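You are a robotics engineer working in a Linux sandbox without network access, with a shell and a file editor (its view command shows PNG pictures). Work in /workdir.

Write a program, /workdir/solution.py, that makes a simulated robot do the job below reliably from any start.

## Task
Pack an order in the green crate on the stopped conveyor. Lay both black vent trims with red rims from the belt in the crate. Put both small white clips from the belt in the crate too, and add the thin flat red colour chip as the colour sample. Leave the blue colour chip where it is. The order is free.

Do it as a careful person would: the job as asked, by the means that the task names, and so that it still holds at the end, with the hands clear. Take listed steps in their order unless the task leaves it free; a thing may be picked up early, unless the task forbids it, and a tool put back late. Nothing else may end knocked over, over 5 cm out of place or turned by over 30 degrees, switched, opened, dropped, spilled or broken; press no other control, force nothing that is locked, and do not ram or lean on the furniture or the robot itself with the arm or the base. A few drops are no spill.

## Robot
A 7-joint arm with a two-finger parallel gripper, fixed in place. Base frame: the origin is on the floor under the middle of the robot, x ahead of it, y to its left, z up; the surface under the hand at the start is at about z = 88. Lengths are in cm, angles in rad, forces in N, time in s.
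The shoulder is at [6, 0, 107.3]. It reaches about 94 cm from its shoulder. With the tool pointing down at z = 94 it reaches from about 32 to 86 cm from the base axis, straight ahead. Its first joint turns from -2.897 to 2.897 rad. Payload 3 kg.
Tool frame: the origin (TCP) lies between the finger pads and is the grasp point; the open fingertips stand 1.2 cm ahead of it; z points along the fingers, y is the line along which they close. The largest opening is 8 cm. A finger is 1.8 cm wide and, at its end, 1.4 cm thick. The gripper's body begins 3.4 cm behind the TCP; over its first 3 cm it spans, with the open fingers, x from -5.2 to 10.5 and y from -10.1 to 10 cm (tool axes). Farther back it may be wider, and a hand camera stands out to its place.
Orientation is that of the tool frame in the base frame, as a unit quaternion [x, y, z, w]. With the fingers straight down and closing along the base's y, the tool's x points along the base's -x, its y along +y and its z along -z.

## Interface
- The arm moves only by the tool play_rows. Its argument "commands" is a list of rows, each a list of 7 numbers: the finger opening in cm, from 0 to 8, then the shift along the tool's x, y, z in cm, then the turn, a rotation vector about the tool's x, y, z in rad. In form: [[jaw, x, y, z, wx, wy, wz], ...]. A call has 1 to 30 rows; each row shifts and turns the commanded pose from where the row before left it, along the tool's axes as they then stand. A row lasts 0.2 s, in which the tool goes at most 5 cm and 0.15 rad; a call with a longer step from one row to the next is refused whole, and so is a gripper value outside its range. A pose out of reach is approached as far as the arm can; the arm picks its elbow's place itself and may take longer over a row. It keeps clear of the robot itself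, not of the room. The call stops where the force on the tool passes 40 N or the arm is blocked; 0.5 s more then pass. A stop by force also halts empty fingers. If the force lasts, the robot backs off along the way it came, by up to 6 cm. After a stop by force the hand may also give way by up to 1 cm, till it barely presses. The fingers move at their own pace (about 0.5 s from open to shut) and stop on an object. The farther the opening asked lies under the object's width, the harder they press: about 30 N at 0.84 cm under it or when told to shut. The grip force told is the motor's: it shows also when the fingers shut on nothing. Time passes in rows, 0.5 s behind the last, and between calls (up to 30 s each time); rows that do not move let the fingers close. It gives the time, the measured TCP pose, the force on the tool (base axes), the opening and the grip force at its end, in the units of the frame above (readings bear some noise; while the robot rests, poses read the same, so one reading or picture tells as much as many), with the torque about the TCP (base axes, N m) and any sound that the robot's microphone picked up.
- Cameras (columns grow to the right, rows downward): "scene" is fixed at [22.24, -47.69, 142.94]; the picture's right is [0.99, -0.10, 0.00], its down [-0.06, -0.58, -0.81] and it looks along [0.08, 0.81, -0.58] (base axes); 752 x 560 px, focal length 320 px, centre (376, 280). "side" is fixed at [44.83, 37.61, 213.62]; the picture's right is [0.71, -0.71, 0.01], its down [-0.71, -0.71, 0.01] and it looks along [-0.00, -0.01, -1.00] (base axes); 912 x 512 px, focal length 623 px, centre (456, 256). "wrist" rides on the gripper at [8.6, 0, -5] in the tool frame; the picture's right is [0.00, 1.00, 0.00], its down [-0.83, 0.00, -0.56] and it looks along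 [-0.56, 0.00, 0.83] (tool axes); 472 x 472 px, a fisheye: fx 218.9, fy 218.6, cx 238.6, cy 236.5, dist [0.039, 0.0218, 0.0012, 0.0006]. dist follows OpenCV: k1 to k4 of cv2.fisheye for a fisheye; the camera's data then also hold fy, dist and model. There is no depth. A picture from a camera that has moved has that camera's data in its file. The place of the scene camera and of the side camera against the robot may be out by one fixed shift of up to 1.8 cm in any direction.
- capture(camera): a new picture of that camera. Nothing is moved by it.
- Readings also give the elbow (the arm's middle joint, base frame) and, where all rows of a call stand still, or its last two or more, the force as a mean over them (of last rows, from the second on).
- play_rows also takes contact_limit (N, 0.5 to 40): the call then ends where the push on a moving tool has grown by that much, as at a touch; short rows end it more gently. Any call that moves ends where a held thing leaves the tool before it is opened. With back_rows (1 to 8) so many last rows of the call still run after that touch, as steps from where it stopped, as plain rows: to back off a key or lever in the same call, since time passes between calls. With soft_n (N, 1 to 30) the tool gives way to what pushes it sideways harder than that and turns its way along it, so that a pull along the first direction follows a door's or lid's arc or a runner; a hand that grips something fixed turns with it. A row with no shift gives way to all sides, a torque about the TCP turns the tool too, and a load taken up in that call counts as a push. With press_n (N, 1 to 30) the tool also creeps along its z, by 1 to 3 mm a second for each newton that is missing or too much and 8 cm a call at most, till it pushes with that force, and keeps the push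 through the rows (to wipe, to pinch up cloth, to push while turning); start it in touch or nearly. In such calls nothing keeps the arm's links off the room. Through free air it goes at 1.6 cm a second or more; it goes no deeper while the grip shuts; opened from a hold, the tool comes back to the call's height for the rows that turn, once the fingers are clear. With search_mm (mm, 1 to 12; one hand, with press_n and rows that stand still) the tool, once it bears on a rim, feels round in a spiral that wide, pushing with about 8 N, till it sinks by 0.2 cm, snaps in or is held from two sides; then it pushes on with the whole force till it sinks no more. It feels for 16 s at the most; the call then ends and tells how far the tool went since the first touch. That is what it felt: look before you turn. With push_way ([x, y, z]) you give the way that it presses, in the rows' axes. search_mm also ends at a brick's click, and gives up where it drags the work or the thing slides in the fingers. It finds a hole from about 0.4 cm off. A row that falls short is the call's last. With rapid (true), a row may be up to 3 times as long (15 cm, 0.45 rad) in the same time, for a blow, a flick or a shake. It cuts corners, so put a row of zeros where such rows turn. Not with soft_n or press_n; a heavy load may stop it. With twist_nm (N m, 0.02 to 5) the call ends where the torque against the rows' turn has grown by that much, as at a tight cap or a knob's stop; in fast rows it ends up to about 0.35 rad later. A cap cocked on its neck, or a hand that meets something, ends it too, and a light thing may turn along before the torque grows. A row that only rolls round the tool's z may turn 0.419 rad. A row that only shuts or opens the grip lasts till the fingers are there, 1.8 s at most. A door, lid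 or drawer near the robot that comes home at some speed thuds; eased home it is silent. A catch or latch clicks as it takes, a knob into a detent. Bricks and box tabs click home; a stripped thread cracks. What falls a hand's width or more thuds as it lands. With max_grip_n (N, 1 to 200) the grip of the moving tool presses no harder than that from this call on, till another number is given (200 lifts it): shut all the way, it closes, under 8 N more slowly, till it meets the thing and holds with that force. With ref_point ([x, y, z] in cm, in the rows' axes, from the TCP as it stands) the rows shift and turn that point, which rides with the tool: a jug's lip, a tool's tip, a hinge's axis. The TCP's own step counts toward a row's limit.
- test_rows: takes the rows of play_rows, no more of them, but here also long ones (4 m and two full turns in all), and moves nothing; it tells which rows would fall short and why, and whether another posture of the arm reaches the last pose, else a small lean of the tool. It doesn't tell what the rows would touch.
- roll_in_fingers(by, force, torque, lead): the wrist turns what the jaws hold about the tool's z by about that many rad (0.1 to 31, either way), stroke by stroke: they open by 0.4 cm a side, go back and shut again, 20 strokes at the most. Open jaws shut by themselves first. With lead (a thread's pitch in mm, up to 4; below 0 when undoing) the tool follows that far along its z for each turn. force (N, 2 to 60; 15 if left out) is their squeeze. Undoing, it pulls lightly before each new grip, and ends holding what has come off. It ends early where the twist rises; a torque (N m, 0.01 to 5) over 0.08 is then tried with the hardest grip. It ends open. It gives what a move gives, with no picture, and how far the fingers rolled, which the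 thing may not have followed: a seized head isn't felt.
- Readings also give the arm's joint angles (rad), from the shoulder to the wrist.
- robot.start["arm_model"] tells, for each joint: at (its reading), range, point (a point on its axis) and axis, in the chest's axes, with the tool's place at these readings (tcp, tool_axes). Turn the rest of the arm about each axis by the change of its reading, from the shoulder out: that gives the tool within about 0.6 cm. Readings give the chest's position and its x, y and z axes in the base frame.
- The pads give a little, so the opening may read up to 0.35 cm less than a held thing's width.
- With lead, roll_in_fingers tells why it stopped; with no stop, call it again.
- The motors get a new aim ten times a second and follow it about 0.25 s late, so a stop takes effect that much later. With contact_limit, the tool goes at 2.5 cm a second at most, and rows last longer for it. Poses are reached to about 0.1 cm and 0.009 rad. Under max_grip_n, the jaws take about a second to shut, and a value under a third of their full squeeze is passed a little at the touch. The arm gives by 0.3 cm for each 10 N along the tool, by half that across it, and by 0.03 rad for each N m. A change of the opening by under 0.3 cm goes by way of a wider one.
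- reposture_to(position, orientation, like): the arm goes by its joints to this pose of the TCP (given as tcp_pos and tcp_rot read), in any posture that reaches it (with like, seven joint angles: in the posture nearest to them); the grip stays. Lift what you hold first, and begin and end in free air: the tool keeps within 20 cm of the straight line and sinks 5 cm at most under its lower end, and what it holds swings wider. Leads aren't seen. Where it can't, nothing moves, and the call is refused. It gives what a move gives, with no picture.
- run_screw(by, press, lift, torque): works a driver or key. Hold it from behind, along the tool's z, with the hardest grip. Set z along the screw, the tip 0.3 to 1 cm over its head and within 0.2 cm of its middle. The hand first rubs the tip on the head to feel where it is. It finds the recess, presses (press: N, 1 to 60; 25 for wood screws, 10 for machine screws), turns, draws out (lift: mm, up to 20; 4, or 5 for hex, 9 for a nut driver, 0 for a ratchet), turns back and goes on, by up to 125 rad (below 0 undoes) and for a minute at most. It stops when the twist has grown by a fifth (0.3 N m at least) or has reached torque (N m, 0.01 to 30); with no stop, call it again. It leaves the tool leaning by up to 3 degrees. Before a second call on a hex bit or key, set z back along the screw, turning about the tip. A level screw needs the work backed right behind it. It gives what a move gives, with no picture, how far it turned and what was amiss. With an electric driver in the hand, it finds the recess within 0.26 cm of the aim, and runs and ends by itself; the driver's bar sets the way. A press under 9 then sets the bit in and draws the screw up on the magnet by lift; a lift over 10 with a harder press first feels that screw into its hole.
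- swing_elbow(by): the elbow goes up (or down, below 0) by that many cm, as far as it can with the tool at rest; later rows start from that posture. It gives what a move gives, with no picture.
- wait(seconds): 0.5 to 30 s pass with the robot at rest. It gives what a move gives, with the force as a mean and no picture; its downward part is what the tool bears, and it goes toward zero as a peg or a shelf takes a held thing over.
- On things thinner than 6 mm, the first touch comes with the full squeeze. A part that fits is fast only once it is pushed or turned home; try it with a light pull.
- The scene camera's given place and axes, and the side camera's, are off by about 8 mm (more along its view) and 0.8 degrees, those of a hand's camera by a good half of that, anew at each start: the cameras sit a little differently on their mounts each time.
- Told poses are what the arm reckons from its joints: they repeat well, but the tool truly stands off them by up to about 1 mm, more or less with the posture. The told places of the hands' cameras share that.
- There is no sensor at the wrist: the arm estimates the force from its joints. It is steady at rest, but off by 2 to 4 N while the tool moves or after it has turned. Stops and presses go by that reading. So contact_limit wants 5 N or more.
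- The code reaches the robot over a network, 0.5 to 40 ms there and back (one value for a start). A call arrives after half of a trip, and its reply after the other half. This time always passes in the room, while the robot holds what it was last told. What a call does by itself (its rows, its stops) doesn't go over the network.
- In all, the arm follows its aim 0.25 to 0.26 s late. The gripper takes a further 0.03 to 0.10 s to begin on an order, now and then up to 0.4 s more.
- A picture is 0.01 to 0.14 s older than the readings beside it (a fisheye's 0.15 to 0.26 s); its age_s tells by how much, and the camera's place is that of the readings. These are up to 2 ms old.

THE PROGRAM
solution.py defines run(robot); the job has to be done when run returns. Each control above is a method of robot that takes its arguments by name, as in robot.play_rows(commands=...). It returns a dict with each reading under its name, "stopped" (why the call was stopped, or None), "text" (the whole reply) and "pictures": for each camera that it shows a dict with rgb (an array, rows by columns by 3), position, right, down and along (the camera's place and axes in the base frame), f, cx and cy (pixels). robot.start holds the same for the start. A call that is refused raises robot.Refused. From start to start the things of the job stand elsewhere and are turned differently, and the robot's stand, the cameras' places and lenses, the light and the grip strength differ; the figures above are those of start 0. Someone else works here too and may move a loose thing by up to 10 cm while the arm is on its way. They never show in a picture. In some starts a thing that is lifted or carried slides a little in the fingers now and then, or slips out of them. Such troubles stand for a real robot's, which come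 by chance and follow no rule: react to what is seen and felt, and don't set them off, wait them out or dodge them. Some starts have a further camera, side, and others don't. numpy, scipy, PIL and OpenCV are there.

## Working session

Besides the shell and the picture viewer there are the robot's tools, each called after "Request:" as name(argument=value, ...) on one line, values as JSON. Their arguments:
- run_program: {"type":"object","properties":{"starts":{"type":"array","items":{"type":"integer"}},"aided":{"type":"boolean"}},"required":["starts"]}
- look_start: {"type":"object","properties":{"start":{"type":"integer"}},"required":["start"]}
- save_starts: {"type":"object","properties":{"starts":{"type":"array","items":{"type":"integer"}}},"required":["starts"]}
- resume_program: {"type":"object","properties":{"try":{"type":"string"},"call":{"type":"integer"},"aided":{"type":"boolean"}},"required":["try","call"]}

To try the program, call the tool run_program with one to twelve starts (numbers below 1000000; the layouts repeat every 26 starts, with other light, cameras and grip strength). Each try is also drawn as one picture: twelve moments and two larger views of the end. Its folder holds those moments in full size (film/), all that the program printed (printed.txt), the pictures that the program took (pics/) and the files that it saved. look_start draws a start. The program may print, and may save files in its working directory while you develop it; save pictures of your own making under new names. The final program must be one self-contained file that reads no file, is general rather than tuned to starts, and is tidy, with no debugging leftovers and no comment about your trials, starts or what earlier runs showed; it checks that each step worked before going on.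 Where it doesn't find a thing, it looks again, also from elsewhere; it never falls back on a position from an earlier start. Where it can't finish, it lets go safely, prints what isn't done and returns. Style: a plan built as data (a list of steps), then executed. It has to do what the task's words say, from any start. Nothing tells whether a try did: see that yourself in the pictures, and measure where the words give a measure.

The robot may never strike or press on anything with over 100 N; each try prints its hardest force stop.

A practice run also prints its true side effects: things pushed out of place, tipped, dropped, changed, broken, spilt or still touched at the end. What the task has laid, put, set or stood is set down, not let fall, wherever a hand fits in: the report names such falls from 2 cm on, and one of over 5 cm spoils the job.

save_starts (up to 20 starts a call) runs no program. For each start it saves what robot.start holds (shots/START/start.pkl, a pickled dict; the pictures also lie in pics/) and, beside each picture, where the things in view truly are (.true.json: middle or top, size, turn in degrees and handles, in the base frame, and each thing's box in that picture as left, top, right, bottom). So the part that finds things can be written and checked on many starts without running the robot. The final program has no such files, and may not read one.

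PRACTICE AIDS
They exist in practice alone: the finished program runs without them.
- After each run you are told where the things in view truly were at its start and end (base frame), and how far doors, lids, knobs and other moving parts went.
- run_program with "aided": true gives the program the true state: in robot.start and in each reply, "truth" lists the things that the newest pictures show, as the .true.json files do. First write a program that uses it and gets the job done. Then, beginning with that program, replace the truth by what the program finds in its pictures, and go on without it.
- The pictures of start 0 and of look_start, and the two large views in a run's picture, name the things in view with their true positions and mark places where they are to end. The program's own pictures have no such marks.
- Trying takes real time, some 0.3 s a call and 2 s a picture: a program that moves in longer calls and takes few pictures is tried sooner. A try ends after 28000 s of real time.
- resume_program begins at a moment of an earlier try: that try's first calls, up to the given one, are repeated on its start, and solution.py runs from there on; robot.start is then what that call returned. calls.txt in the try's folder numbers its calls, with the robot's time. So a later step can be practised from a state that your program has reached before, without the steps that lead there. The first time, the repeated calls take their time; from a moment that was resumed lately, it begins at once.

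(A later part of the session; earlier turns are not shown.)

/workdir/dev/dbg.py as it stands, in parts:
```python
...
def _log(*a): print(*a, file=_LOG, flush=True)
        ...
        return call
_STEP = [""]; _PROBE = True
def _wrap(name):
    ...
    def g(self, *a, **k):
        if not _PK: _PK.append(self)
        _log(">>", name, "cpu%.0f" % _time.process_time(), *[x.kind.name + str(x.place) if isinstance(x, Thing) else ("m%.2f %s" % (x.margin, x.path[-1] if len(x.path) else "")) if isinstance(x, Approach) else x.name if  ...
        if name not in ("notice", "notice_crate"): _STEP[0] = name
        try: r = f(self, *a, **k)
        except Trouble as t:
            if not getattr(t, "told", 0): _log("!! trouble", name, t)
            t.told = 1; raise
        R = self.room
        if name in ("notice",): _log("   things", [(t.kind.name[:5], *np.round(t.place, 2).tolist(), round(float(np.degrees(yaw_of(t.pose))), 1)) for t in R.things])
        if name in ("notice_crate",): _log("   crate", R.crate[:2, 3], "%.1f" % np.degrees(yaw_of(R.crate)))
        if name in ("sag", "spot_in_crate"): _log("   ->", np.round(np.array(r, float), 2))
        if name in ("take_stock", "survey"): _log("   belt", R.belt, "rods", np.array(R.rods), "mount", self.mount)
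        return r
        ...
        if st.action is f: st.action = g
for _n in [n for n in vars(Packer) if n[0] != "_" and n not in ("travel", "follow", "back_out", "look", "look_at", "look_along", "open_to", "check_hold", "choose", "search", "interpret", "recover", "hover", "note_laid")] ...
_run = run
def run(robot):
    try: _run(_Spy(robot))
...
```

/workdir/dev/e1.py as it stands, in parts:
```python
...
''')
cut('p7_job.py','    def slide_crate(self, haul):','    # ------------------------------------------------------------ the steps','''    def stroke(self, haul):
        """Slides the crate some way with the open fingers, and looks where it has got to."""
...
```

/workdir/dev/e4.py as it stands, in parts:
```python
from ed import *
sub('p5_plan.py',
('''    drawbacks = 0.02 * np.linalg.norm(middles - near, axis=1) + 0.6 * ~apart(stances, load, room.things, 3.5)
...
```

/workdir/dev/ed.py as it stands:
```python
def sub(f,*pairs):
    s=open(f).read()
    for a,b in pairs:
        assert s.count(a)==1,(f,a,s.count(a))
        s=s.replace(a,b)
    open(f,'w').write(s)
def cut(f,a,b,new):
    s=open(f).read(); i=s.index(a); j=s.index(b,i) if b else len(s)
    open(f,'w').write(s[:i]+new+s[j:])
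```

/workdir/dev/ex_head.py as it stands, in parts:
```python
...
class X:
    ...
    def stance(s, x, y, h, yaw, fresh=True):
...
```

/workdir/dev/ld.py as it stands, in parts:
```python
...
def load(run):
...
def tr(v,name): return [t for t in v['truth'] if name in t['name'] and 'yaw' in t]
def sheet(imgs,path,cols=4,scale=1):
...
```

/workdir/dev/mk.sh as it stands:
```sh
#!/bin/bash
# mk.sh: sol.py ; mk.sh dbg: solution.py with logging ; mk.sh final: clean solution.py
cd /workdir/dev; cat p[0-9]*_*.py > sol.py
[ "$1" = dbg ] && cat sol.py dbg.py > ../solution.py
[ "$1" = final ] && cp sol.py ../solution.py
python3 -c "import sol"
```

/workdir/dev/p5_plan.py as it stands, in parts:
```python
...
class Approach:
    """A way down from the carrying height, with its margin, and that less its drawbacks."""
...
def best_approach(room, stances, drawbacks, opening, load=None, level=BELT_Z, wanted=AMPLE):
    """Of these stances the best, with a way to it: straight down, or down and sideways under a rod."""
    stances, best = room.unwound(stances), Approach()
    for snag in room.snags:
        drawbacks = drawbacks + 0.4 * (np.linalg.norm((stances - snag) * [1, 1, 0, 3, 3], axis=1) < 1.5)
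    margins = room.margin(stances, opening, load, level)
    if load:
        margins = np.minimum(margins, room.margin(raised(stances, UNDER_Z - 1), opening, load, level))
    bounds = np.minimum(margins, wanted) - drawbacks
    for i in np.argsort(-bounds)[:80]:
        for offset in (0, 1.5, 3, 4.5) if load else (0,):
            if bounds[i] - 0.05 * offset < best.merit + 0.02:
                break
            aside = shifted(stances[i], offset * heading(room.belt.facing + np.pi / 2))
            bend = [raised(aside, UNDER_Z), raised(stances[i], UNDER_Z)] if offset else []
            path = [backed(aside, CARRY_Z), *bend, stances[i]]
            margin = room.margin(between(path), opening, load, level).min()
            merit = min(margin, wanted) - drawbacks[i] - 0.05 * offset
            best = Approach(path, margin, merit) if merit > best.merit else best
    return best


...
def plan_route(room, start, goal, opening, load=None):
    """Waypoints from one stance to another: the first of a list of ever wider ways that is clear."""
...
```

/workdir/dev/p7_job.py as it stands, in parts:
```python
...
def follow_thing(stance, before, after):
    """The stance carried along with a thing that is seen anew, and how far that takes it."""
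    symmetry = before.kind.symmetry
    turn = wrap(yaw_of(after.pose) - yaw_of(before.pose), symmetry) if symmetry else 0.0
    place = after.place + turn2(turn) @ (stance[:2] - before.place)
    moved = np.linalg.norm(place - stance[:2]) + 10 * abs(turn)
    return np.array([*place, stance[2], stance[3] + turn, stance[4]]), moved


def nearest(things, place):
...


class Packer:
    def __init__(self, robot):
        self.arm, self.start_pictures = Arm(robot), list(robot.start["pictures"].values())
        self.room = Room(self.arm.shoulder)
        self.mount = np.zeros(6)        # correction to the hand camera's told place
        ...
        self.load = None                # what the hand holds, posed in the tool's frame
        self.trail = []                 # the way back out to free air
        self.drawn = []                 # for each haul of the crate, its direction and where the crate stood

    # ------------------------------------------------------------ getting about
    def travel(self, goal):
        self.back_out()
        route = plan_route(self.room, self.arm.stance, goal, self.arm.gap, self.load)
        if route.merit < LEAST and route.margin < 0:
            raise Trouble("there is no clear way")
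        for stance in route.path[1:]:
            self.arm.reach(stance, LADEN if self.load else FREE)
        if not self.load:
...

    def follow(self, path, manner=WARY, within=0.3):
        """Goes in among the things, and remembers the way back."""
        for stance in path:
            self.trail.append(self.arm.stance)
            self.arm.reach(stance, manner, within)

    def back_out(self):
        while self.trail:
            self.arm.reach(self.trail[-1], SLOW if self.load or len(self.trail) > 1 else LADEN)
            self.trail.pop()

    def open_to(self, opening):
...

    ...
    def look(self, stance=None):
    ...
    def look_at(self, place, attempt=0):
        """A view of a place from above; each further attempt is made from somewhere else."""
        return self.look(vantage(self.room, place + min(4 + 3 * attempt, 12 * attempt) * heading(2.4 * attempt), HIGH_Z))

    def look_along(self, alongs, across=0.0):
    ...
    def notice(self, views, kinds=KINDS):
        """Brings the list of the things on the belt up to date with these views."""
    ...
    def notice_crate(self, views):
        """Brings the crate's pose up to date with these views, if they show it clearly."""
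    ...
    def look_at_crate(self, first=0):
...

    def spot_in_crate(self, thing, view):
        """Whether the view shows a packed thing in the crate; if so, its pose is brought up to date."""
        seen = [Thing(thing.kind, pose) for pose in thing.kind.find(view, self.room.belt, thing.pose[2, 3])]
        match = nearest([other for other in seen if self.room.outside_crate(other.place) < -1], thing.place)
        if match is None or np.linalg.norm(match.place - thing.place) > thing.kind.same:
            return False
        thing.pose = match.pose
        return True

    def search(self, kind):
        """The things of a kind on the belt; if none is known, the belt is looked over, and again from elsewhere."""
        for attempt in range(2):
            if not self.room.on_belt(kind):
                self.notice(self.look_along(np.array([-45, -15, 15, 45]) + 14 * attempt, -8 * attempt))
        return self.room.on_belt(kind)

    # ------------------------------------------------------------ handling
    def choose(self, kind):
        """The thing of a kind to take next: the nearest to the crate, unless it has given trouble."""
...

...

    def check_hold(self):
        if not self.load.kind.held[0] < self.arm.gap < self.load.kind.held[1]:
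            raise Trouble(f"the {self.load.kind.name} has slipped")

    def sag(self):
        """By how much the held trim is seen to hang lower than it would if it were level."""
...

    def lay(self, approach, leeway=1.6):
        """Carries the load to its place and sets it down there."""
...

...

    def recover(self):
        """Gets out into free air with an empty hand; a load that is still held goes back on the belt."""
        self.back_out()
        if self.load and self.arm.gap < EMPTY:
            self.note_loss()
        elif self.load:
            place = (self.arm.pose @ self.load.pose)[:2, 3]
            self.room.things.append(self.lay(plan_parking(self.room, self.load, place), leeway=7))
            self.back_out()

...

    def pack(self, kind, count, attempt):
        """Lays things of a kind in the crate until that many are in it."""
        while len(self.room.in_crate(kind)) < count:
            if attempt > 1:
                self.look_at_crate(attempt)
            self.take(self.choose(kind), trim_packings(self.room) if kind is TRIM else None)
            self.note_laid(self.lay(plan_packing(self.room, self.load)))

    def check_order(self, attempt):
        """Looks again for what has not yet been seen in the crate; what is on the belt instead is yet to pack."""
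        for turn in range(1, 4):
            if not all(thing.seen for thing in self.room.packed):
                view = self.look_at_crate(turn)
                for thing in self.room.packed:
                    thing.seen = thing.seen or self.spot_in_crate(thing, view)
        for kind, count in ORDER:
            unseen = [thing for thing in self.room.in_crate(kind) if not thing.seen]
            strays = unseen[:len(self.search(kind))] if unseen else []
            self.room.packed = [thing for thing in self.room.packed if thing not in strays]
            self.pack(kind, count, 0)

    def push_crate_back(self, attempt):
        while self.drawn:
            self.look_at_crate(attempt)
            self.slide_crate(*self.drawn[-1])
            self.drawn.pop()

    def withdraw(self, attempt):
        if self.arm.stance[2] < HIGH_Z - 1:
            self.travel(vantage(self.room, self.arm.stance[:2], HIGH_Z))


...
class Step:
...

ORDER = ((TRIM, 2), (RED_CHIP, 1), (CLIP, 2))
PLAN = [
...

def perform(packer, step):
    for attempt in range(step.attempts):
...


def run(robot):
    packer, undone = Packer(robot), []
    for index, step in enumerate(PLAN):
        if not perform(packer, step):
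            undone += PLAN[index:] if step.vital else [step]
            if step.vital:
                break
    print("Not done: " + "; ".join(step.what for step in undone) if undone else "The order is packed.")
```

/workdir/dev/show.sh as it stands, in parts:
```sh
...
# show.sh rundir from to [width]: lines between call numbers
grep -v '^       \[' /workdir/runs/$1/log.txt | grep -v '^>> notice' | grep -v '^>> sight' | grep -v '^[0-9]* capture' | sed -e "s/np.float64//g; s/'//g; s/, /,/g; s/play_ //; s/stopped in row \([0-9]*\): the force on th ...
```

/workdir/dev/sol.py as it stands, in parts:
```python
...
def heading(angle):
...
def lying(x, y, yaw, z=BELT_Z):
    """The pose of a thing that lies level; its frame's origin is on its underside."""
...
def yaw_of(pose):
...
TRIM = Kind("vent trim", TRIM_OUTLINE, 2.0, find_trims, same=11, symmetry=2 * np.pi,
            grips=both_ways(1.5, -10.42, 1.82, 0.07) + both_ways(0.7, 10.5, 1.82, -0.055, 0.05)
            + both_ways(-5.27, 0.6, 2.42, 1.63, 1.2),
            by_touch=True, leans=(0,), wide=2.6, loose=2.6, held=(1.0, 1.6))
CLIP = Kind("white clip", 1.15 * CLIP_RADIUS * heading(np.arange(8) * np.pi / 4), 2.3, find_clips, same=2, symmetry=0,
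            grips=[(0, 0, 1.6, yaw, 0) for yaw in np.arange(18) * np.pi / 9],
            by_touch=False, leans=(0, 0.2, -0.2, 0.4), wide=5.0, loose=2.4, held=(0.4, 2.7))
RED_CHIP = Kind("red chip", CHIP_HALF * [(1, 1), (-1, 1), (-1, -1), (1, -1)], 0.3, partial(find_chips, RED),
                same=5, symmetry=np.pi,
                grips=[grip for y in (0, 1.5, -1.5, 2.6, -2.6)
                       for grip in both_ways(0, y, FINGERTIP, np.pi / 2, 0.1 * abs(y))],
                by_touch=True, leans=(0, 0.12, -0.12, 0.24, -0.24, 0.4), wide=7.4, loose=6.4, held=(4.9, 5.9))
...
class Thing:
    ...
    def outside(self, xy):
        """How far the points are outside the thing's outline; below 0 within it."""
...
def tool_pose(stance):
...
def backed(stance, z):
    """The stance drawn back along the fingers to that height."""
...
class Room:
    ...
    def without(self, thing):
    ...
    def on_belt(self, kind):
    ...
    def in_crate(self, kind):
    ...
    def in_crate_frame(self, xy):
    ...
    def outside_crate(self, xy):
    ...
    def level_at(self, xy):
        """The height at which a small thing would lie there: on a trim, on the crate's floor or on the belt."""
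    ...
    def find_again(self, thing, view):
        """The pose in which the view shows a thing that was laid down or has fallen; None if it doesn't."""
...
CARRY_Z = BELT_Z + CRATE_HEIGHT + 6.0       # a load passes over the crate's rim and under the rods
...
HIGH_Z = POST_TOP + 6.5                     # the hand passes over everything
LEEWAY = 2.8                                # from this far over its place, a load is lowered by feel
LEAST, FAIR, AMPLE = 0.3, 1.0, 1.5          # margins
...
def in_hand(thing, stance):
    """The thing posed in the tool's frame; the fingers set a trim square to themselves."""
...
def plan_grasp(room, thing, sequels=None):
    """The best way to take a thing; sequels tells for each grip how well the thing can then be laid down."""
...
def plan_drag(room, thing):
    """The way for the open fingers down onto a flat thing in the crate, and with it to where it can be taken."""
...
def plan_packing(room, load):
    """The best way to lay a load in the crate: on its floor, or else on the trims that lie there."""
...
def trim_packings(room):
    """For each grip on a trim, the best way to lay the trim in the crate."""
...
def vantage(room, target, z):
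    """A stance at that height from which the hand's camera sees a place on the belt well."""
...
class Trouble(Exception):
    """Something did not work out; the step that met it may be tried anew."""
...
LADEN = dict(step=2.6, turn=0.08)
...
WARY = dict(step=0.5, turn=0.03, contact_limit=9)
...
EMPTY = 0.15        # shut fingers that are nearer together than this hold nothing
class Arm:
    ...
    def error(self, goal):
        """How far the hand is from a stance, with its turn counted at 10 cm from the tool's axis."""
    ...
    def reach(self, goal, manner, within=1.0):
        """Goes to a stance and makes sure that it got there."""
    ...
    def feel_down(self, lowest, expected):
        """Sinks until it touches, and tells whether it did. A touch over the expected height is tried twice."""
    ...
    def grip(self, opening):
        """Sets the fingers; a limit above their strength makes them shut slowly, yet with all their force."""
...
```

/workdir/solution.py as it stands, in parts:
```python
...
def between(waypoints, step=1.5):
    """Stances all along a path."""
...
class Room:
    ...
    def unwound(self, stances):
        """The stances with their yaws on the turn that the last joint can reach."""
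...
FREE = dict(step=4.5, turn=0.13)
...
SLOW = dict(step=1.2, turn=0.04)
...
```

```bash
cd /workdir/dev; cat > e5.py <<'E'
from ed import *
f='p7_job.py'
sub(f,
('''        self.trail = []  ''','''        self.aim = None                 # the stance at which it is to be let go
        self.trail = []  '''),
('''        return self.look(vantage(self.room, place + min(4 + 3 * attempt, 12 * attempt) * heading(2.4 * attempt), HIGH_Z))
''','''        aside = min(4 + 3 * attempt, 12 * attempt) * heading(2.4 * attempt)
        return self.look(vantage(self.room, place + aside, HIGH_Z))
'''))
cut(f,'    def spot_in_crate','    def search','''    def spot_in_crate(self, thing, view):
        """Notes whether the view shows a thing in the crate, and if so how it lies."""
        pose = self.room.find_again(thing, view)
        if pose is not None and self.room.outside_crate(pose[:2, 3]) < -1:
            thing.pose, thing.seen = pose, True

    def locate(self, thing):
        """Looks how a fallen thing lies."""
        view = self.look_at(thing.place, thing.tries - 1)
        self.notice_crate([view])
        pose = self.room.find_again(thing, view)
        if pose is None:
            raise Trouble(f"the fallen {thing.kind.name} is not seen")
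        thing.pose, thing.seen = pose, True
        if thing.tries == 1 or not self.room.falls:
            self.room.falls.append(self.room.in_crate_frame(thing.place))

''')
cut(f,'    def choose','    def check_hold','''    def choose(self, kind, count):
        """The thing of a kind to take next, or None: one that has fallen, else the nearest that gave no trouble."""
        room = self.room
        fallen = [thing for thing in room.fallen if thing.kind is kind]
        for thing in fallen:
            if thing.tries < 5:
                thing.tries += 1
                self.locate(thing)
                return thing
        if len(room.in_crate(kind)) + len(fallen) >= count:
            return None
        things = self.search(kind)
        if not things:
            raise Trouble(f"no {kind.name} is seen on the belt")
        return min(things, key=lambda thing: room.outside_crate(thing.place)
                   + 100 * (sum(thing.outside(snag) < 2 for snag in room.snags) // 2))

    def sight(self, thing, stance):
        """The thing as it is now seen from a stance, or None."""
        known, view = self.room.things, self.look(stance)
        if thing in self.room.fallen:
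            pose = self.room.find_again(thing, view)
            thing.pose = thing.pose if pose is None else pose
            return None if pose is None else thing
        self.notice([view])
        match = nearest([other for other in self.room.on_belt(thing.kind) if other not in known], thing.place)
        return match if match and np.linalg.norm(match.place - thing.place) < 12 else None

    def drag(self, thing):
        """Slides a flat thing in the crate to where the hand has room to take it; tells whether it could."""
        approach = plan_drag(self.room, thing)
        if approach.margin < LEAST:
            return False
        above, touch, end = approach.path
        self.open_to(8.0)
        self.travel(above)
        self.follow([backed(touch, touch[2] + 2)])
        if self.arm.feel_down(touch[2] - 2, touch[2] + 1):
            self.arm.drag(end - touch)
        self.trail = [backed(self.arm.stance, CARRY_Z)]
        self.open_to(thing.kind.wide)
        return self.sight(thing, vantage(self.room, thing.place, HIGH_Z)) is not None

    def hover(self, thing, sequels):
        """Brings the hand over a thing and looks closely; gives the thing as seen, and the stance to take it."""
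        for _ in range(6):
            grasp, before = plan_grasp(self.room, thing, sequels), replace(thing)
            shut_in = thing.kind is not CLIP and self.room.outside_crate(thing.place) < 0 and grasp.margin < 0.6
            if shut_in and self.drag(thing):
                continue
            if grasp.margin < LEAST:
                self.room.snags += [np.append(thing.place, [0, 0, 0])] * 2
                self.notice([self.look_at(thing.place, 1)])
                raise Trouble(f"the {thing.kind.name} cannot be reached")
            seen = self.sight(thing, grasp.path[0]) or self.sight(thing, vantage(self.room, thing.place, CARRY_Z + 8))
            if seen is None:
                self.room.things = self.room.without(thing).things
                raise Trouble(f"the {thing.kind.name} is no longer there")
            (end, moved), thing = follow_thing(grasp.path[-1], before, seen), seen
            if moved < 1.0:
                self.travel(backed(end, CARRY_Z))
                return thing, end
        raise Trouble(f"the {thing.kind.name}'s place is not clear")

    def take(self, thing, sequels=None):
        """Picks a thing up and makes sure that it is well held."""
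        kind, arm, fell = thing.kind, self.arm, thing in self.room.fallen
        doubt = 0.7 if fell else 0.2        # about its height
        self.open_to(kind.wide)
        thing, end = self.hover(thing, sequels)
        self.room.snags.append(end)
        self.follow([backed(end, end[2] + 3)], WARY if fell else LADEN)
        arm.reach(backed(end, end[2] + doubt + 0.4) if kind.by_touch else end, WARY, 0.2)
        if kind.by_touch:
            touched = arm.feel_down(end[2] - doubt - 0.2, end[2] + 0.15)
            if not touched or abs(arm.stance[2] - end[2]) > doubt:
                raise Trouble(f"the fingertips did not come down right at the {kind.name}")
        arm.grip(0.0)
        if not kind.held[0] < arm.gap < kind.held[1]:
            arm.grip(kind.wide)
            raise Trouble(f"the fingers missed the {kind.name}")
        self.room.snags.pop()
        self.load, self.aim = in_hand(thing, end if fell else arm.stance), None
        self.room = self.room.without(thing)
        self.back_out()
        self.check_hold()
        if kind is TRIM and self.sag() > 3.2:
            self.set_down([end], leeway=9)
            (self.room.fallen if fell else self.room.things).append(thing)
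            raise Trouble(f"the {kind.name} hung askew")

''')
cut(f,'    def lay(','    def recover','''    def lay(self, approach, leeway=LEEWAY):
        """Carries the load to its place and sets it down there."""
        if approach.margin < LEAST:
            raise Trouble(f"there is no room for the {self.load.kind.name}")
        self.travel(approach.path[0])
        return self.set_down(approach.path[1:], leeway)

    def set_down(self, path, leeway):
        """Lowers the load till it rests, at most leeway above the path's end; lets go, and gives it as it lies."""
        *way, end = path
        kind, arm, self.aim = self.load.kind, self.arm, end
        self.room.snags.append(end)
        self.follow([*way, backed(end, end[2] + leeway)])
        rests = arm.gap > EMPTY and arm.feel_down(end[2] - 5, end[2] + 0.6)
        if arm.gap < EMPTY:
            raise Trouble(f"the {kind.name} has slipped")
        if not rests or arm.stance[2] > end[2] + leeway - 0.2:
            raise Trouble(f"the {kind.name} did not come to rest where it should")
        self.room.snags.pop()
        pose = tool_pose(end) @ self.load.pose
        arm.grip(min(kind.loose, arm.gap + 1.3) if arm.gap < kind.loose else arm.gap + 0.5)
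        self.load = None
        return Thing(kind, lying(*pose[:2, 3], yaw_of(pose), pose[2, 3]))

    def note_laid(self, thing):
        """Counts a thing as laid in the crate, and looks whether it is there."""
        self.room.packed.append(thing)
        self.room.falls = []
        view = self.look_at_crate()
        self.spot_in_crate(self.room.packed[-1], view)

    def note_loss(self):
        """Looks for a load that has slipped. Unless it was all but down in its place, it has to be laid anew."""
        kind, pose, self.load = self.load.kind, self.arm.pose @ self.load.pose, None
        lost = Thing(kind, lying(*pose[:2, 3], yaw_of(pose), self.room.level_at(pose[:2, 3])))
        if self.aim is not None and self.arm.error(self.aim) < 1.8 and self.room.outside_crate(lost.place) < 0:
            self.note_laid(lost)
            return
        known = len(self.room.on_belt(kind))
        try:
            self.open_to(kind.wide)
            self.notice([self.look_at(lost.place)])
        finally:
            self.room.fallen += [lost] * (len(self.room.on_belt(kind)) <= known)

''')
sub(f,('''        self.back_out()
        if self.load and self.arm.gap < EMPTY:
            self.note_loss()
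        elif self.load:
            place''','''        if self.load and self.arm.gap < EMPTY:
            self.note_loss()
        self.back_out()
        if self.load:
            place'''))
cut(f,'    def pack(','    def push_crate_back','''    def pack(self, kind, count, attempt):
        """Lays things of a kind in the crate until that many are in it."""
        if attempt > 1:
            self.look_at_crate(attempt)
        while thing := self.choose(kind, count):
            self.take(thing, trim_packings(self.room.without(thing)) if kind is TRIM else None)
            self.note_laid(self.lay(plan_packing(self.room, self.load)))

    def check_order(self, attempt):
        """Looks again for what is not known to be in the crate, there and on the belt, and packs what is missing."""
        if attempt == 0:
            astray = [t for t in self.room.fallen if not t.seen or self.room.outside_crate(t.place) > 0]
            self.room.fallen = [thing for thing in self.room.fallen if thing not in astray]
            self.room.packed += [Thing(thing.kind, thing.pose) for thing in astray]
            for turn in range(1, 4):
                if not all(thing.seen for thing in self.room.packed):
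                    view = self.look_at_crate(turn)
                    for thing in [thing for thing in self.room.packed if not thing.seen]:
                        self.spot_in_crate(thing, view)
            self.room.packed = [thing for thing in self.room.packed if thing.seen]
        for kind, count in ORDER:
            self.pack(kind, count, 0)

    def open_points(self):
        """What of the job is not done."""
        points = [f"{count - len(self.room.in_crate(kind))} of {count} {kind.name}(s) not seen laid in the crate"
                  for kind, count in ORDER if len(self.room.in_crate(kind)) < count]
        points += [f"a {thing.kind.name} lies as it fell" for thing in self.room.fallen]
        return points + ["the crate is not back in its place"] * bool(self.drawn)

''')
cut(f,'ORDER = ((TRIM','def perform','''# The small things go in first: from the crate's flat floor they can be picked up again if they slip.
ORDER = ((CLIP, 2), (RED_CHIP, 1), (TRIM, 2))
PLAN = [
    Step("find the conveyor", Packer.find_conveyor, attempts=4, vital=True),
    Step("look over the belt", Packer.survey, vital=True),
    Step("calibrate the hand's camera", Packer.calibrate),
    Step("find the crate and the things", Packer.take_stock, vital=True),
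    Step("draw the crate clear of the rods", Packer.draw_crate_out, attempts=8),
    Step("put both clips in the crate", Packer.pack, ORDER[0], attempts=12),
    Step("add the red chip", Packer.pack, ORDER[1], attempts=10),
    Step("lay both vent trims in the crate", Packer.pack, ORDER[2], attempts=14),
    Step("check the order and make up what is missing", Packer.check_order, attempts=6),
    Step("push the crate back to its place", Packer.push_crate_back, attempts=4),
    Step("take the hand clear", Packer.withdraw),
]


''')
cut(f,'def run(robot)',None,'''def run(robot):
    packer = Packer(robot)
    for step in PLAN:
        if not perform(packer, step):
            print(f"Could not {step.what}.")
            if step.vital:
                break
    points = packer.open_points()
    print("Not done: " + "; ".join(points) if points else "The order is packed.")
''')
sub(f,('''    return np.array([*place, stance[2], stance[3] + turn, stance[4]]), moved
''','''    return np.array([*place, stance[2] + rise, stance[3] + turn, stance[4]]), moved
'''),('''    moved = np.linalg.norm(place - stance[:2]) + 10 * abs(turn)
''','''    rise = (after.pose @ np.linalg.solve(before.pose, [*stance[:3], 1]))[2] - stance[2]
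    moved = np.linalg.norm(place - stance[:2]) + 10 * abs(turn) + 0.5 * abs(rise)
'''))
E
python3 e5.py; ./mk.sh; grep -n "def recover" -A14 p7_job.py
```

```text
280:    def recover(self):
281-        """Gets out into free air with an empty hand; a load that is still held goes back on the belt."""
282-        if self.load and self.arm.gap < EMPTY:
283-            self.note_loss()
284-        self.back_out()
285-        if self.load:
286-            place = (self.arm.pose @ self.load.pose)[:2, 3]
287-            self.room.things.append(self.lay(plan_parking(self.room, self.load, place), leeway=7))
288-            self.back_out()
289-
290-    def stroke(self, haul):
291-        """Slides the crate some way with the open fingers, and looks where it has got to."""
292-        approach = haul.approach(self.room)
293-        if approach.margin < LEAST:
294-            raise Trouble("the crate's wall cannot be reached")
```

```bash
cd /workdir/dev; cat > e6.py <<'E'
from ed import *
f='p7_job.py'
sub(f,
('''    def travel(self, goal):''','''    def go(self, stance, manner, within=1.0):
        self.arm.reach(stance, manner, within)
        if self.load and self.arm.gap < EMPTY:
            raise Trouble(f"the {self.load.kind.name} has slipped")

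    def travel(self, goal):'''),
('''            self.arm.reach(stance, LADEN if self.load else FREE)''','''            self.go(stance, LADEN if self.load else FREE)'''),
('''            self.trail.append(self.arm.stance)
            self.arm.reach(stance, manner, within)''','''            self.trail.append(self.arm.stance)
            self.go(stance, manner, within)'''),
('''            self.arm.reach(self.trail[-1], SLOW''','''            self.go(self.trail[-1], SLOW'''),
('''        thing.pose, thing.seen = pose, True
        if thing.tries == 1 or not self.room.falls:
            self.room.falls.append(self.room.in_crate_frame(thing.place))
''','''        if not thing.seen:
            self.room.falls.append(self.room.in_crate_frame(pose[:2, 3]))
        thing.pose, thing.seen = pose, True
'''),
('''        self.check_hold()
        if kind is TRIM and self.sag() > 3.2:
''','''        if not kind.held[0] < arm.gap < kind.held[1] or (kind is TRIM and self.sag() > 3.2):
'''),
('''    def check_hold(self):
        if not self.load.kind.held[0] < self.arm.gap < self.load.kind.held[1]:
            raise Trouble(f"the {self.load.kind.name} has slipped")

''',''),
('''        rests = arm.gap > EMPTY and arm.feel_down(end[2] - 5, end[2] + 0.6)
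''','''        rests = arm.feel_down(end[2] - 5, end[2] + 0.6)
'''),
('''    Step("check the order and make up what is missing", Packer.check_order, attempts=6),
''','''    Step("check what is in the crate", Packer.check_crate),
    Step("make up what is missing", Packer.make_up, attempts=5),
'''))
cut(f,'    def check_order','    def open_points','''    def check_crate(self, attempt):
        """Looks again for what has not been seen in the crate, and for what may have come along on a trim."""
        known = [thing for thing in self.room.fallen if thing.seen]
        self.room.fallen = [thing for thing in known if self.room.outside_crate(thing.place) < 0]
        self.room.packed += [Thing(thing.kind, thing.pose) for thing in known if thing not in self.room.fallen]
        for turn in range(1, 4):
            if not all(thing.seen for thing in self.room.packed):
                view = self.look_at_crate(turn + attempt)
                for thing in [thing for thing in self.room.packed if not thing.seen]:
                    self.spot_in_crate(thing, view)
        self.room.packed = [thing for thing in self.room.packed if thing.seen]

    def make_up(self, attempt):
        for kind, count in np.roll(np.array(ORDER, object), -attempt, 0):
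            self.pack(kind, count, 0)

''')
sub(f,('''        for kind, count in np.roll(np.array(ORDER, object), -attempt, 0):
''','''        first = attempt % len(ORDER)
        for kind, count in ORDER[first:] + ORDER[:first]:
'''),('Packer.make_up, attempts=5','Packer.make_up, attempts=6'))
sub('p5_plan.py',
('''    bounds = np.minimum(margins, wanted) - drawbacks
''','''    bounds = worth(margins) - drawbacks
'''),
('''            merit = min(margin, wanted) - drawbacks[i] - 0.05 * offset
''','''            merit = worth(margin) - drawbacks[i] - 0.05 * offset
'''),
('''    stances, best = room.unwound(stances), Approach()
''','''    def worth(margin):
        return np.minimum(margin, wanted) - 5 * (margin < LEAST)

    stances, best = room.unwound(stances), Approach()
'''))
sub('dbg.py',
('''if name in ("notice_crate",):''','''if name in ("notice_crate",) and R.crate is not None:'''),
('''        if name in ("sag", "spot_in_crate"): _log("   ->", np.round(np.array(r, float), 2))
''','''        if name in ("sag", "drag"): _log("   ->", np.round(np.array(r, float), 2))
        if name in ("spot_in_crate", "locate") or (name == "sight" and a[0] in R.fallen):
            t = a[0]; _log("   at", t.seen, t.pose[:3, 3], "crate", R.in_crate_frame(t.place), "yaw %.0f tilt %.0f" % (np.degrees(yaw_of(t.pose)), np.degrees(np.arccos(min(1, t.pose[2, 2])))), r is not None)
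'''),
('"check_hold"','"go"'),
('_PROBE = True','_PROBE = False'),
('''_run = run
''','''_DROPS = []
_lay = Packer.lay
def _lay2(self, approach, leeway=LEEWAY):
    key = (self.load.kind.name.split()[-1], len(self.room.in_crate(self.load.kind)))
    hit = [d for d in _DROPS if d[:2] == key]
    if hit and leeway == LEEWAY and approach.margin >= LEAST and self.room.outside_crate(approach.path[-1]) < 0:
        _DROPS.remove(hit[0]); d = hit[0][2]
        S = between(plan_route(self.room, self.arm.stance, approach.path[0], self.arm.gap, self.load).path, 0.5)
        s = S[np.abs(np.linalg.norm(S[:, :2] - S[-1, :2], axis=1) - d).argmin()]
        self.travel(s); _log("## DROP", hit[0], "tcp", self.room.in_crate_frame(s), "load", self.room.in_crate_frame((self.arm.pose @ self.load.pose)[:2, 3]))
        self.arm.grip(self.arm.gap + 0.5); self.arm.grip(0.0)
        raise Trouble("test drop")
    return _lay(self, approach, leeway)
Packer.lay = _lay2
_run = run
'''))
E
python3 e6.py; ./mk.sh dbg; echo '_DROPS += [("clip",1,0),("chip",0,0),("trim",0,0),("trim",1,0)]' >> ../solution.py
```

```text
(no output)
```

Request:
run_program(starts=[182,165], aided=true)

```text
start 182: the program ran to its end; ended at 765 s after 351 calls; force stops 0; side effects: trim was dropped, not set down; red-rimmed vent trim was let fall 15 cm into its place; picture: runs/029_start182/film.png
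truly, at the start (base frame, cm): white trim clip middle [18.2, 50.6, 89.1], turned 109.0 degrees; green crate middle [67.0, 22.8, 94.0], turned -41.0 degrees; white trim clip middle [-0.2, 69.2, 89.1], turned -31.0 degrees; red colour chip middle [39.1, 73.9, 88.1], turned -30.0 degrees; red-rimmed vent trim middle [19.2, 79.9, 89.0], turned -25.0 degrees; good crate top [67.0, 22.8, 88.4], turned -41.0 degrees; red-rimmed vent trim middle [45.8, 54.0, 89.0], turned -55.0 degrees
truly, at the end (base frame, cm): white trim clip middle [57.2, 28.8, 89.5], turned 67.0 degrees; green crate middle [67.0, 22.8, 94.0], turned -41.0 degrees; white trim clip middle [69.5, 3.7, 89.1], turned -126.0 degrees; red colour chip middle [67.9, 31.1, 88.6], turned 135.0 degrees; red-rimmed vent trim middle [19.2, 79.9, 89.0], turned -25.0 degrees; good crate top [67.0, 22.8, 88.4], turned -41.0 degrees; red-rimmed vent trim middle [71.0, 21.8, 89.6], turned 48.0 degrees
truly, parts that move: conveyor speed dial turns from 0 (shut) to 270 (open) degrees: 135 at the start, 135 to 135 on the way, 135 at the end; conveyor ramp dial turns from 0 (shut) to 270 (open) degrees: 100 at the start, 100 to 100 on the way, 100 at the end; conveyor power switch turns from -12 (shut) to 12 (open) degrees: -12 at the start, -12 to -12 on the way, -12 at the end
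put both clips in the crate: test drop
put both clips in the crate: the fallen white clip is not seen
put both clips in the crate: the white clip cannot be reached
put both clips in the crate: the fallen white clip is not seen
put both clips in the crate: the white clip cannot be reached
put both clips in the crate: the fallen white clip is not seen
add the red chip: test drop
lay both vent trims in the crate: the fingertips did not come down right at the vent trim
lay both vent trims in the crate: the fingertips did not come down right at the vent trim
lay both vent trims in the crate: the fingertips did not come down right at the vent trim
lay both vent trims in the crate: the fingertips did not come down right at the vent trim
lay both vent trims in the crate: the fingertips did not come down right at the vent trim
lay both vent trims in the crate: test drop
lay both vent trims in the crate: the fingertips did not come down right at the vent trim
lay both vent trims in the crate: the fingertips did not come down right at the vent trim
lay both vent trims in the crate: the fingertips did not come down right at the vent trim
lay both vent trims in the crate: the fingertips did not come down right at the vent trim
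lay both vent trims in the crate: the fingertips did not come down right at the vent trim
lay both vent trims in the crate: the crate is not clearly seen
lay both vent trims in the crate: the crate is not clearly seen
lay both vent trims in the crate: the crate is not clearly seen
Could not lay both vent trims in the crate.
make up what is missing: the fingertips did not come down right at the vent trim
make up what is missing: the fingertips did not come down right at the vent trim
make up what is missing: the fingertips did not come down right at the vent trim
make up what is missing: the fingertips did not come down right at the vent trim
make up what is missing: the fingertips did not come down right at the vent trim
make up what is missing: the fingertips did not come down right at the vent trim
Could not make up what is missing.
Not done: 1 of 2 white clip(s) not seen laid in the crate; 1 of 2 vent trim(s) not seen laid in the crate; a white clip lies as it fell
real 995 cpu 128

start 165: the program ran to its end; ended at 504 s after 204 calls; force stops 0; side effects: clip was dropped, not set down; trim was dropped, not set down; trim was dropped, not set down; white trim clip was let fall 14 cm into its place; red-rimmed vent trim was let fall 12 cm into its place; red-rimmed vent trim was let fall 14 cm into its place; picture: runs/029_start165/film.png
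truly, at the start (base frame, cm): white trim clip middle [31.9, 40.0, 89.1], turned 161.0 degrees; green crate middle [77.1, 1.8, 94.0], turned 87.0 degrees; white trim clip middle [7.2, 62.9, 89.1], turned 103.0 degrees; red colour chip middle [44.8, 54.5, 88.1], turned -132.0 degrees; red-rimmed vent trim middle [22.5, 53.1, 89.0], turned 137.0 degrees; good crate top [77.1, 1.8, 88.4], turned 87.0 degrees; red-rimmed vent trim middle [49.5, 34.3, 89.0], turned 133.0 degrees
truly, at the end (base frame, cm): white trim clip middle [76.4, 14.0, 89.5], turned 68.0 degrees; green crate middle [77.1, 1.8, 94.0], turned 87.0 degrees; white trim clip middle [80.4, 13.6, 89.5], turned 167.0 degrees; red colour chip middle [71.5, -3.3, 88.5], turned 88.0 degrees; red-rimmed vent trim middle [78.1, -1.8, 91.5], turned 177.0 degrees; good crate top [77.1, 1.8, 88.4], turned 87.0 degrees; red-rimmed vent trim middle [74.0, -1.6, 89.6], turned 177.0 degrees
look over the belt: the crate is not clearly seen
put both clips in the crate: test drop
add the red chip: test drop
lay both vent trims in the crate: test drop
lay both vent trims in the crate: test drop
The order is packed.
real 722 cpu 96
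```

```bash
cd /workdir/dev; for r in 029_start165 029_start182; do echo == $r; grep -E '^(##|!!|   at|   ->|>> (lay|drag|take|locate|note_loss))' ../runs/$r/log.txt | sed 's/cpu[0-9]* //' | cut -c1-130 | head -62; done
```

```text
== 029_start165
!! trouble survey the crate is not clearly seen
>> take_stock 0
>> take white clip[31.99 39.81] None
>> lay m1.32 [76.29 13.95 89.96  4.66  0.  ] 2.8
   at True [76.42 14.02 88.4 ] crate [12.1   1.67] yaw 0 tilt 0 False
>> take white clip[ 7.11 62.94] None
## DROP ('clip', 1, 0) tcp [ 6.84 -1.44] load [ 6.78 -1.34]
!! trouble pack test drop
>> note_loss cpu51
>> locate white clip[79.15  8.53]
   at True [79.15  8.86 88.4 ] crate [ 7.08 -1.34] yaw 0 tilt 0 False
>> take white clip[79.15  8.86] None
   at True [79.12  8.97 88.4 ] crate [ 7.19 -1.3 ] yaw 0 tilt 0 True
>> lay m0.92 [80.41 13.13 90.    4.67  0.  ] 2.8
   at True [80.49 13.56 88.4 ] crate [11.86 -2.34] yaw 0 tilt 0 False
>> take red chip[44.92 54.39] None
## DROP ('chip', 0, 0) tcp [2.16 2.16] load [2.22 2.05]
!! trouble pack test drop
>> note_loss cpu65
>> locate red chip[75.6   4.17]
   at True [75.58  4.22 88.4 ] crate [2.28 2.1 ] yaw 86 tilt 0 False
>> take red chip[75.58  4.22] None
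   at True [75.56  4.22 88.4 ] crate [2.27 2.12] yaw 86 tilt 0 True
>> lay m1.10 [70.09 -3.18 89.6   6.23  0.  ] 2.8
   at True [71.54 -3.16 88.4 ] crate [-5.38  5.81] yaw 88 tilt 0 False
>> take vent trim[49.47 34.36]
   -> 0.29
## DROP ('trim', 0, 0) tcp [6.6 1.2] load [-3.73 -0.14]
!! trouble pack test drop
>> note_loss cpu73
>> locate vent trim[77.68 -1.79]
   at True [78.48 -1.29 88.48] crate [-3.26 -1.  ] yaw 178 tilt 4 False
>> take vent trim[78.48 -1.29]
   at True [78.44 -1.37 88.33] crate [-3.33 -0.96] yaw 179 tilt 2 True
   -> 0.96
>> lay m1.54 [73.17  8.84 90.22  6.3   0.  ] 2.8
   at True [73.95 -1.62 88.56] crate [-3.61  3.43] yaw 176 tilt 4 False
>> take vent trim[22.61 53.14]
   -> 1.25
## DROP ('trim', 1, 0) tcp [6.6 4.8] load [-4.02  3.65]
!! trouble pack test drop
>> note_loss cpu86
>> locate vent trim[73.79 -2.03]
   at True [73.46 -1.62 90.42] crate [-3.78  3.41] yaw 177 tilt 6 False
>> take vent trim[73.46 -1.62]
   at True [73.58 -1.67 90.55] crate [-3.83  3.29] yaw 177 tilt 3 True
   -> 0.56
>> lay m1.68 [77.4   8.58 92.96  6.3   0.  ] 2.8
   at True [78.13 -1.88 90.35] crate [-3.75 -0.77] yaw 177 tilt 6 False
== 029_start182
>> take_stock 0
>> take white clip[18.13 50.38] None
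>> lay m1.52 [57.25 28.87 90.03  5.56  0.  ] 2.8
   at True [56.94 28.73 88.4 ] crate [11.57  2.05] yaw 0 tilt 0 False
>> take white clip[-0.59 69.01] None
## DROP ('clip', 1, 0) tcp [ 1.71 -0.36] load [ 1.7  -0.22]
!! trouble pack test drop
>> note_loss cpu45
>> locate white clip[65.82 23.91]
!! trouble locate the fallen white clip is not seen
>> locate white clip[65.82 23.91]
   at True [60.61 17.01 88.4 ] crate [1.14 8.66] yaw 0 tilt 0 False
>> take white clip[60.61 17.01] None
!! trouble take the white clip cannot be reached
>> locate white clip[60.61 17.01]
!! trouble locate the fallen white clip is not seen
>> locate white clip[60.61 17.01]
   at True [60.48 16.94 88.4 ] crate [1.17 8.66] yaw 0 tilt 0 False
>> take white clip[60.48 16.94] None
!! trouble take the white clip cannot be reached
>> locate white clip[60.48 16.94]
!! trouble locate the fallen white clip is not seen
>> take red chip[38.71 74.91] None
## DROP ('chip', 0, 0) tcp [-0.63 -1.08] load [-0.65 -1.23]
!! trouble pack test drop
>> note_loss cpu67
>> locate red chip[68.17 23.82]
   at True [68.07 23.72 88.4 ] crate [-0.04 -1.55] yaw 138 tilt 0 False
>> take red chip[68.07 23.72] None
   at True [68.23 23.91 88.4 ] crate [-0.04 -1.81] yaw 138 tilt 0 True
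>> lay m1.10 [68.2  31.16 89.6   3.99  0.  ] 2.8
   at True [68.03 30.83 88.4 ] crate [ 4.82 -6.93] yaw 138 tilt 0 False
>> take vent trim[45.25 54.34]
!! trouble take the fingertips did not come down right at the vent trim
>> take vent trim[45.7  54.22]
!! trouble take the fingertips did not come down right at the vent trim
>> take vent trim[18.64 80.31]
!! trouble take the fingertips did not come down right at the vent trim
>> take vent trim[19.26 80.07]
!! trouble take the fingertips did not come down right at the vent trim
>> take vent trim[45.68 54.19]
!! trouble take the fingertips did not come down right at the vent trim
>> take vent trim[45.6  54.28]
   -> -0.21
## DROP ('trim', 0, 0) tcp [6.6 1.8] load [-4.02  2.6 ]
!! trouble pack test drop
>> note_loss cpu85
>> locate vent trim[68.68 18.48]
   at True [68.22 18.85 89.45] crate [-3.54  2.2 ] yaw 49 tilt 4 False
>> take vent trim[68.22 18.85]
   at True [68.24 19.02 89.32] crate [-3.44  2.05] yaw 49 tilt 2 True
!! trouble take the fingertips did not come down right at the vent trim
>> locate vent trim[68.24 19.02]
   at True [68.34 18.99 89.25] crate [-3.33  2.1 ] yaw 48 tilt 2 False
>> take vent trim[68.34 18.99]
   at True [68.2  18.94 89.35] crate [-3.26  2.22] yaw 49 tilt 2 True
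!! trouble take the fingertips did not come down right at the vent trim
>> locate vent trim[68.2  18.94]
   at True [68.51 19.06 88.93] crate [-3.52  2.33] yaw 49 tilt 4 False
>> take vent trim[68.51 19.06]
   at True [68.27 18.92 88.56] crate [-3.43  2.6 ] yaw 50 tilt 2 True
   at True [68.24 18.79 88.54] crate [-3.49  2.71] yaw 50 tilt 2 True
```

View /workdir/runs/029_start182/film.png

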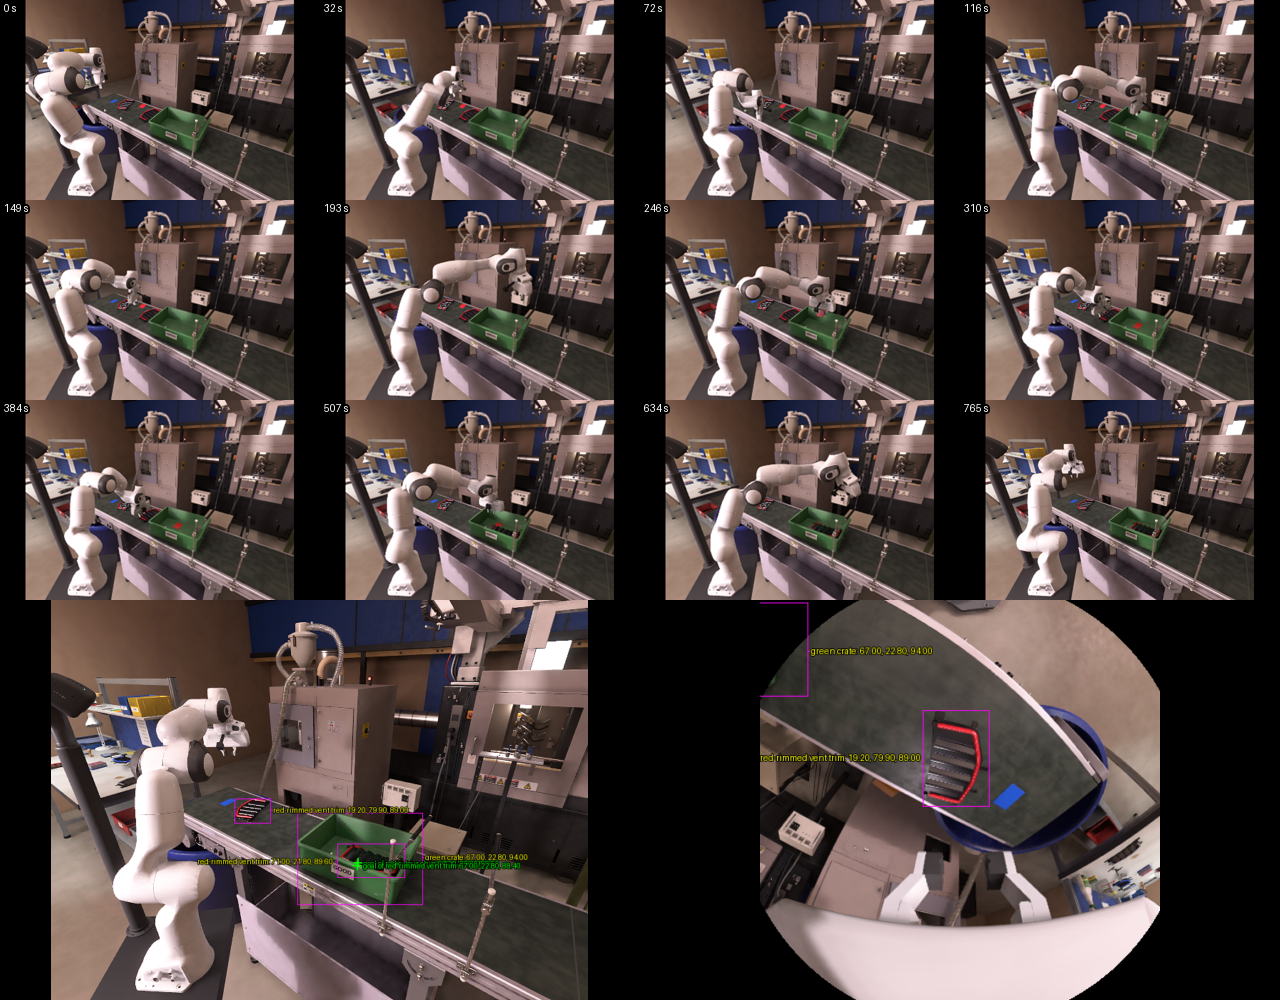

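```bash
cd /workdir/dev
grep -E 'belt|calibrate|take_stock' ../runs/029_start182/log.txt | cut -c1-220 | head; grep -n 'trouble take the fingertips' -B7 ../runs/029_start182/log.txt | grep -E 'play_ [0-9]+ (5.5|9) ' | sed -e 's/ q \[[^]]*\]//; s/stopped in row \([0-9]*\): the force on the tool changed.*/TOUCH\1/' | cut -c1-120 | head -24; grep -E '^   crate' ../runs/029_start182/log.txt | head -30 | tr '\n' ';'
```

```text
   belt Belt(facing=np.float64(0.7941248096574199), distance=np.float64(65.5)) rods [-74.33] mount [0. 0. 0. 0. 0. 0.]
>> calibrate cpu8 0
>> take_stock cpu13 0
   belt Belt(facing=np.float64(0.7853981633974483), distance=np.float64(65.75)) rods [-75.01] mount [-0.07  0.06 -1.41 -0.01  0.   -0.  ]
257-137 play_ 5 9 t311 [37.93, 46.99, 90.74] F [-0.2, 1.5, -1.7] gap 2.57 0.0   
258-138 play_ 7 5.5 t313 [38.0, 47.02, 89.84] F [1.0, 0.1, 1.2] gap 2.57 0.1   
270-144 play_ 5 9 t322 [37.95, 47.02, 90.7] F [-0.1, -0.7, -0.7] gap 2.57 0.1   
271-145 play_ 8 5.5 t324 [37.91, 46.97, 89.83] F [-0.8, 0.1, 3.7] gap 2.55 0.1   
289-154 play_ 5 9 t343 [16.05, 69.94, 90.84] F [0.3, -2.1, -0.2] gap 2.57 0.1   
290-155 play_ 8 5.5 t346 [16.08, 69.98, 89.84] F [-0.7, 0.9, 0.6] gap 2.57 0.0   
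308-164 play_ 5 9 t366 [16.1, 69.99, 90.83] F [-0.7, 1.1, -0.7] gap 2.57 0.0   
309-165 play_ 8 5.5 t368 [16.08, 70.0, 89.84] F [0.2, -2.0, 0.5] gap 2.55 0.0   
327-174 play_ 5 9 t386 [37.9, 47.05, 90.56] F [-0.3, -0.4, -1.1] gap 2.57 0.1   
328-175 play_ 7 5.5 t388 [37.93, 47.07, 89.84] F [-1.3, 0.2, 3.3] gap 2.55 0.1   
388-206 play_ 23 9 t454 [60.92, 26.44, 94.45] F [-0.4, 0.3, -0.1] gap 2.6 0.1   
389-207 play_ 4 9 t455 [60.91, 26.34, 92.59] F [-1.0, -0.6, -0.3] gap 2.6 0.0   
390-208 play_ 15 5.5 t458 [60.96, 26.39, 90.52] F [0.2, 0.4, 0.5] gap 2.6 0.1   
412-218 play_ 24 9 t479 [60.94, 26.41, 94.49] F [-0.5, -0.4, -1.8] gap 2.6 0.0   
413-219 play_ 4 9 t480 [60.92, 26.36, 92.62] F [0.4, 0.1, 0.4] gap 2.6 0.1   
414-220 play_ 15 5.5 t484 [60.91, 26.32, 90.51] F [0.9, 0.0, 1.7] gap 2.6 0.1   
478-255 play_ 5 9 t563 [15.77, 70.1, 90.73] F [0.8, 1.5, 0.2] gap 2.57 0.1   
479-256 play_ 8 5.5 t566 [15.8, 70.08, 89.86] F [-1.5, -0.7, -0.4] gap 2.57 0.0   
497-265 play_ 5 9 t581 [15.89, 70.05, 90.7] F [-0.8, -0.9, -0.2] gap 2.57 0.0   
498-266 play_ 8 5.5 t584 [15.89, 70.07, 89.85] F [-0.1, -0.2, 3.4] gap 2.57 0.0   
516-275 play_ 5 9 t604 [16.0, 69.94, 90.72] F [-0.4, 0.0, 0.4] gap 2.57 0.0   
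517-276 play_ 8 5.5 t607 [15.95, 69.98, 89.83] F [-0.2, 0.3, 1.1] gap 2.57 0.1   
592-308 play_ 5 9 t672 [15.78, 69.99, 90.61] F [1.1, -1.1, -1.2] gap 2.57 0.3   
593-309 play_ 7 5.5 t674 [15.79, 70.0, 89.81] F [-0.9, -0.5, 3.4] gap 2.57 0.0   
   crate [66.43 22.87] 138.4;   crate [67.01 22.71] 138.8;   crate [66.97 22.61] 138.6;   crate [67.02 22.82] 138.9;   crate [67.02 23.14] 138.5;   crate [67.17 22.78] 138.8;   crate [67.18 22.62] 139.0;   crate [67.02 23.05] 138.5;   crate [67.09 22.8 ] 138.4;   crate [67.06 22.7 ] 138.9;   crate [67.26 22.93] 139.1;   crate [66.76 22.87] 139.5;   crate [66.76 22.87] 139.5;   crate [66.86 23.3 ] 138.8;   crate [67.01 22.59] 138.4;   crate [67.03 22.44] 138.4;   crate [66.99 22.76] 138.6;   crate [67.17 22.47] 139.1;   crate [67.01 22.51] 138.9;   crate [67.27 22.9 ] 139.0;   crate [67.27 22.9 ] 139.0;   crate [66.93 23.12] 138.4;   crate [67.01 22.83] 138.8;   crate [66.68 23.  ] 139.1;   crate [67.23 22.76] 138.6;   crate [67.23 22.76] 138.6;   crate [66.97 22.59] 139.2;   crate [67.39 23.13] 139.0;   crate [67.07 22.64] 138.7;   crate [67.06 22.63] 139.4;
```

```bash
cd /workdir/dev; cat > t_a.py <<'E'
from ld import *
V,b=load('029_start182')
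print([(i,v['step'][:6]) for i,v in enumerate(V)][:50])
idx=[i for i,v in enumerate(V) if v['step']=='locate'][:2]+[5,6]+[i for i,v in enumerate(V) if v['step']=='sight' and tr(v,'vent')][3:5]
print(idx); sheet([V[i]['view'].rgb for i in idx],'/tmp/a.png',3,0.9)
E
python3 t_a.py
```

```text
[(0, 'survey'), (1, 'survey'), (2, 'survey'), (3, 'survey'), (4, 'survey'), (5, 'calibr'), (6, 'calibr'), (7, 'calibr'), (8, 'calibr'), (9, 'take_s'), (10, 'take_s'), (11, 'sight'), (12, 'look_a'), (13, 'sight'), (14, 'note_l'), (15, 'locate'), (16, 'look_a'), (17, 'locate'), (18, 'take'), (19, 'look_a'), (20, 'locate'), (21, 'look_a'), (22, 'locate'), (23, 'take'), (24, 'look_a'), (25, 'locate'), (26, 'look_a'), (27, 'look_a'), (28, 'sight'), (29, 'sight'), (30, 'note_l'), (31, 'locate'), (32, 'sight'), (33, 'look_a'), (34, 'sight'), (35, 'sight'), (36, 'look_a'), (37, 'sight'), (38, 'look_a'), (39, 'sight'), (40, 'look_a'), (41, 'sight'), (42, 'look_a'), (43, 'sight'), (44, 'sag'), (45, 'note_l'), (46, 'look_a'), (47, 'look_a'), (48, 'locate'), (49, 'sight')]
[15, 17, 5, 6, 29, 32]
```

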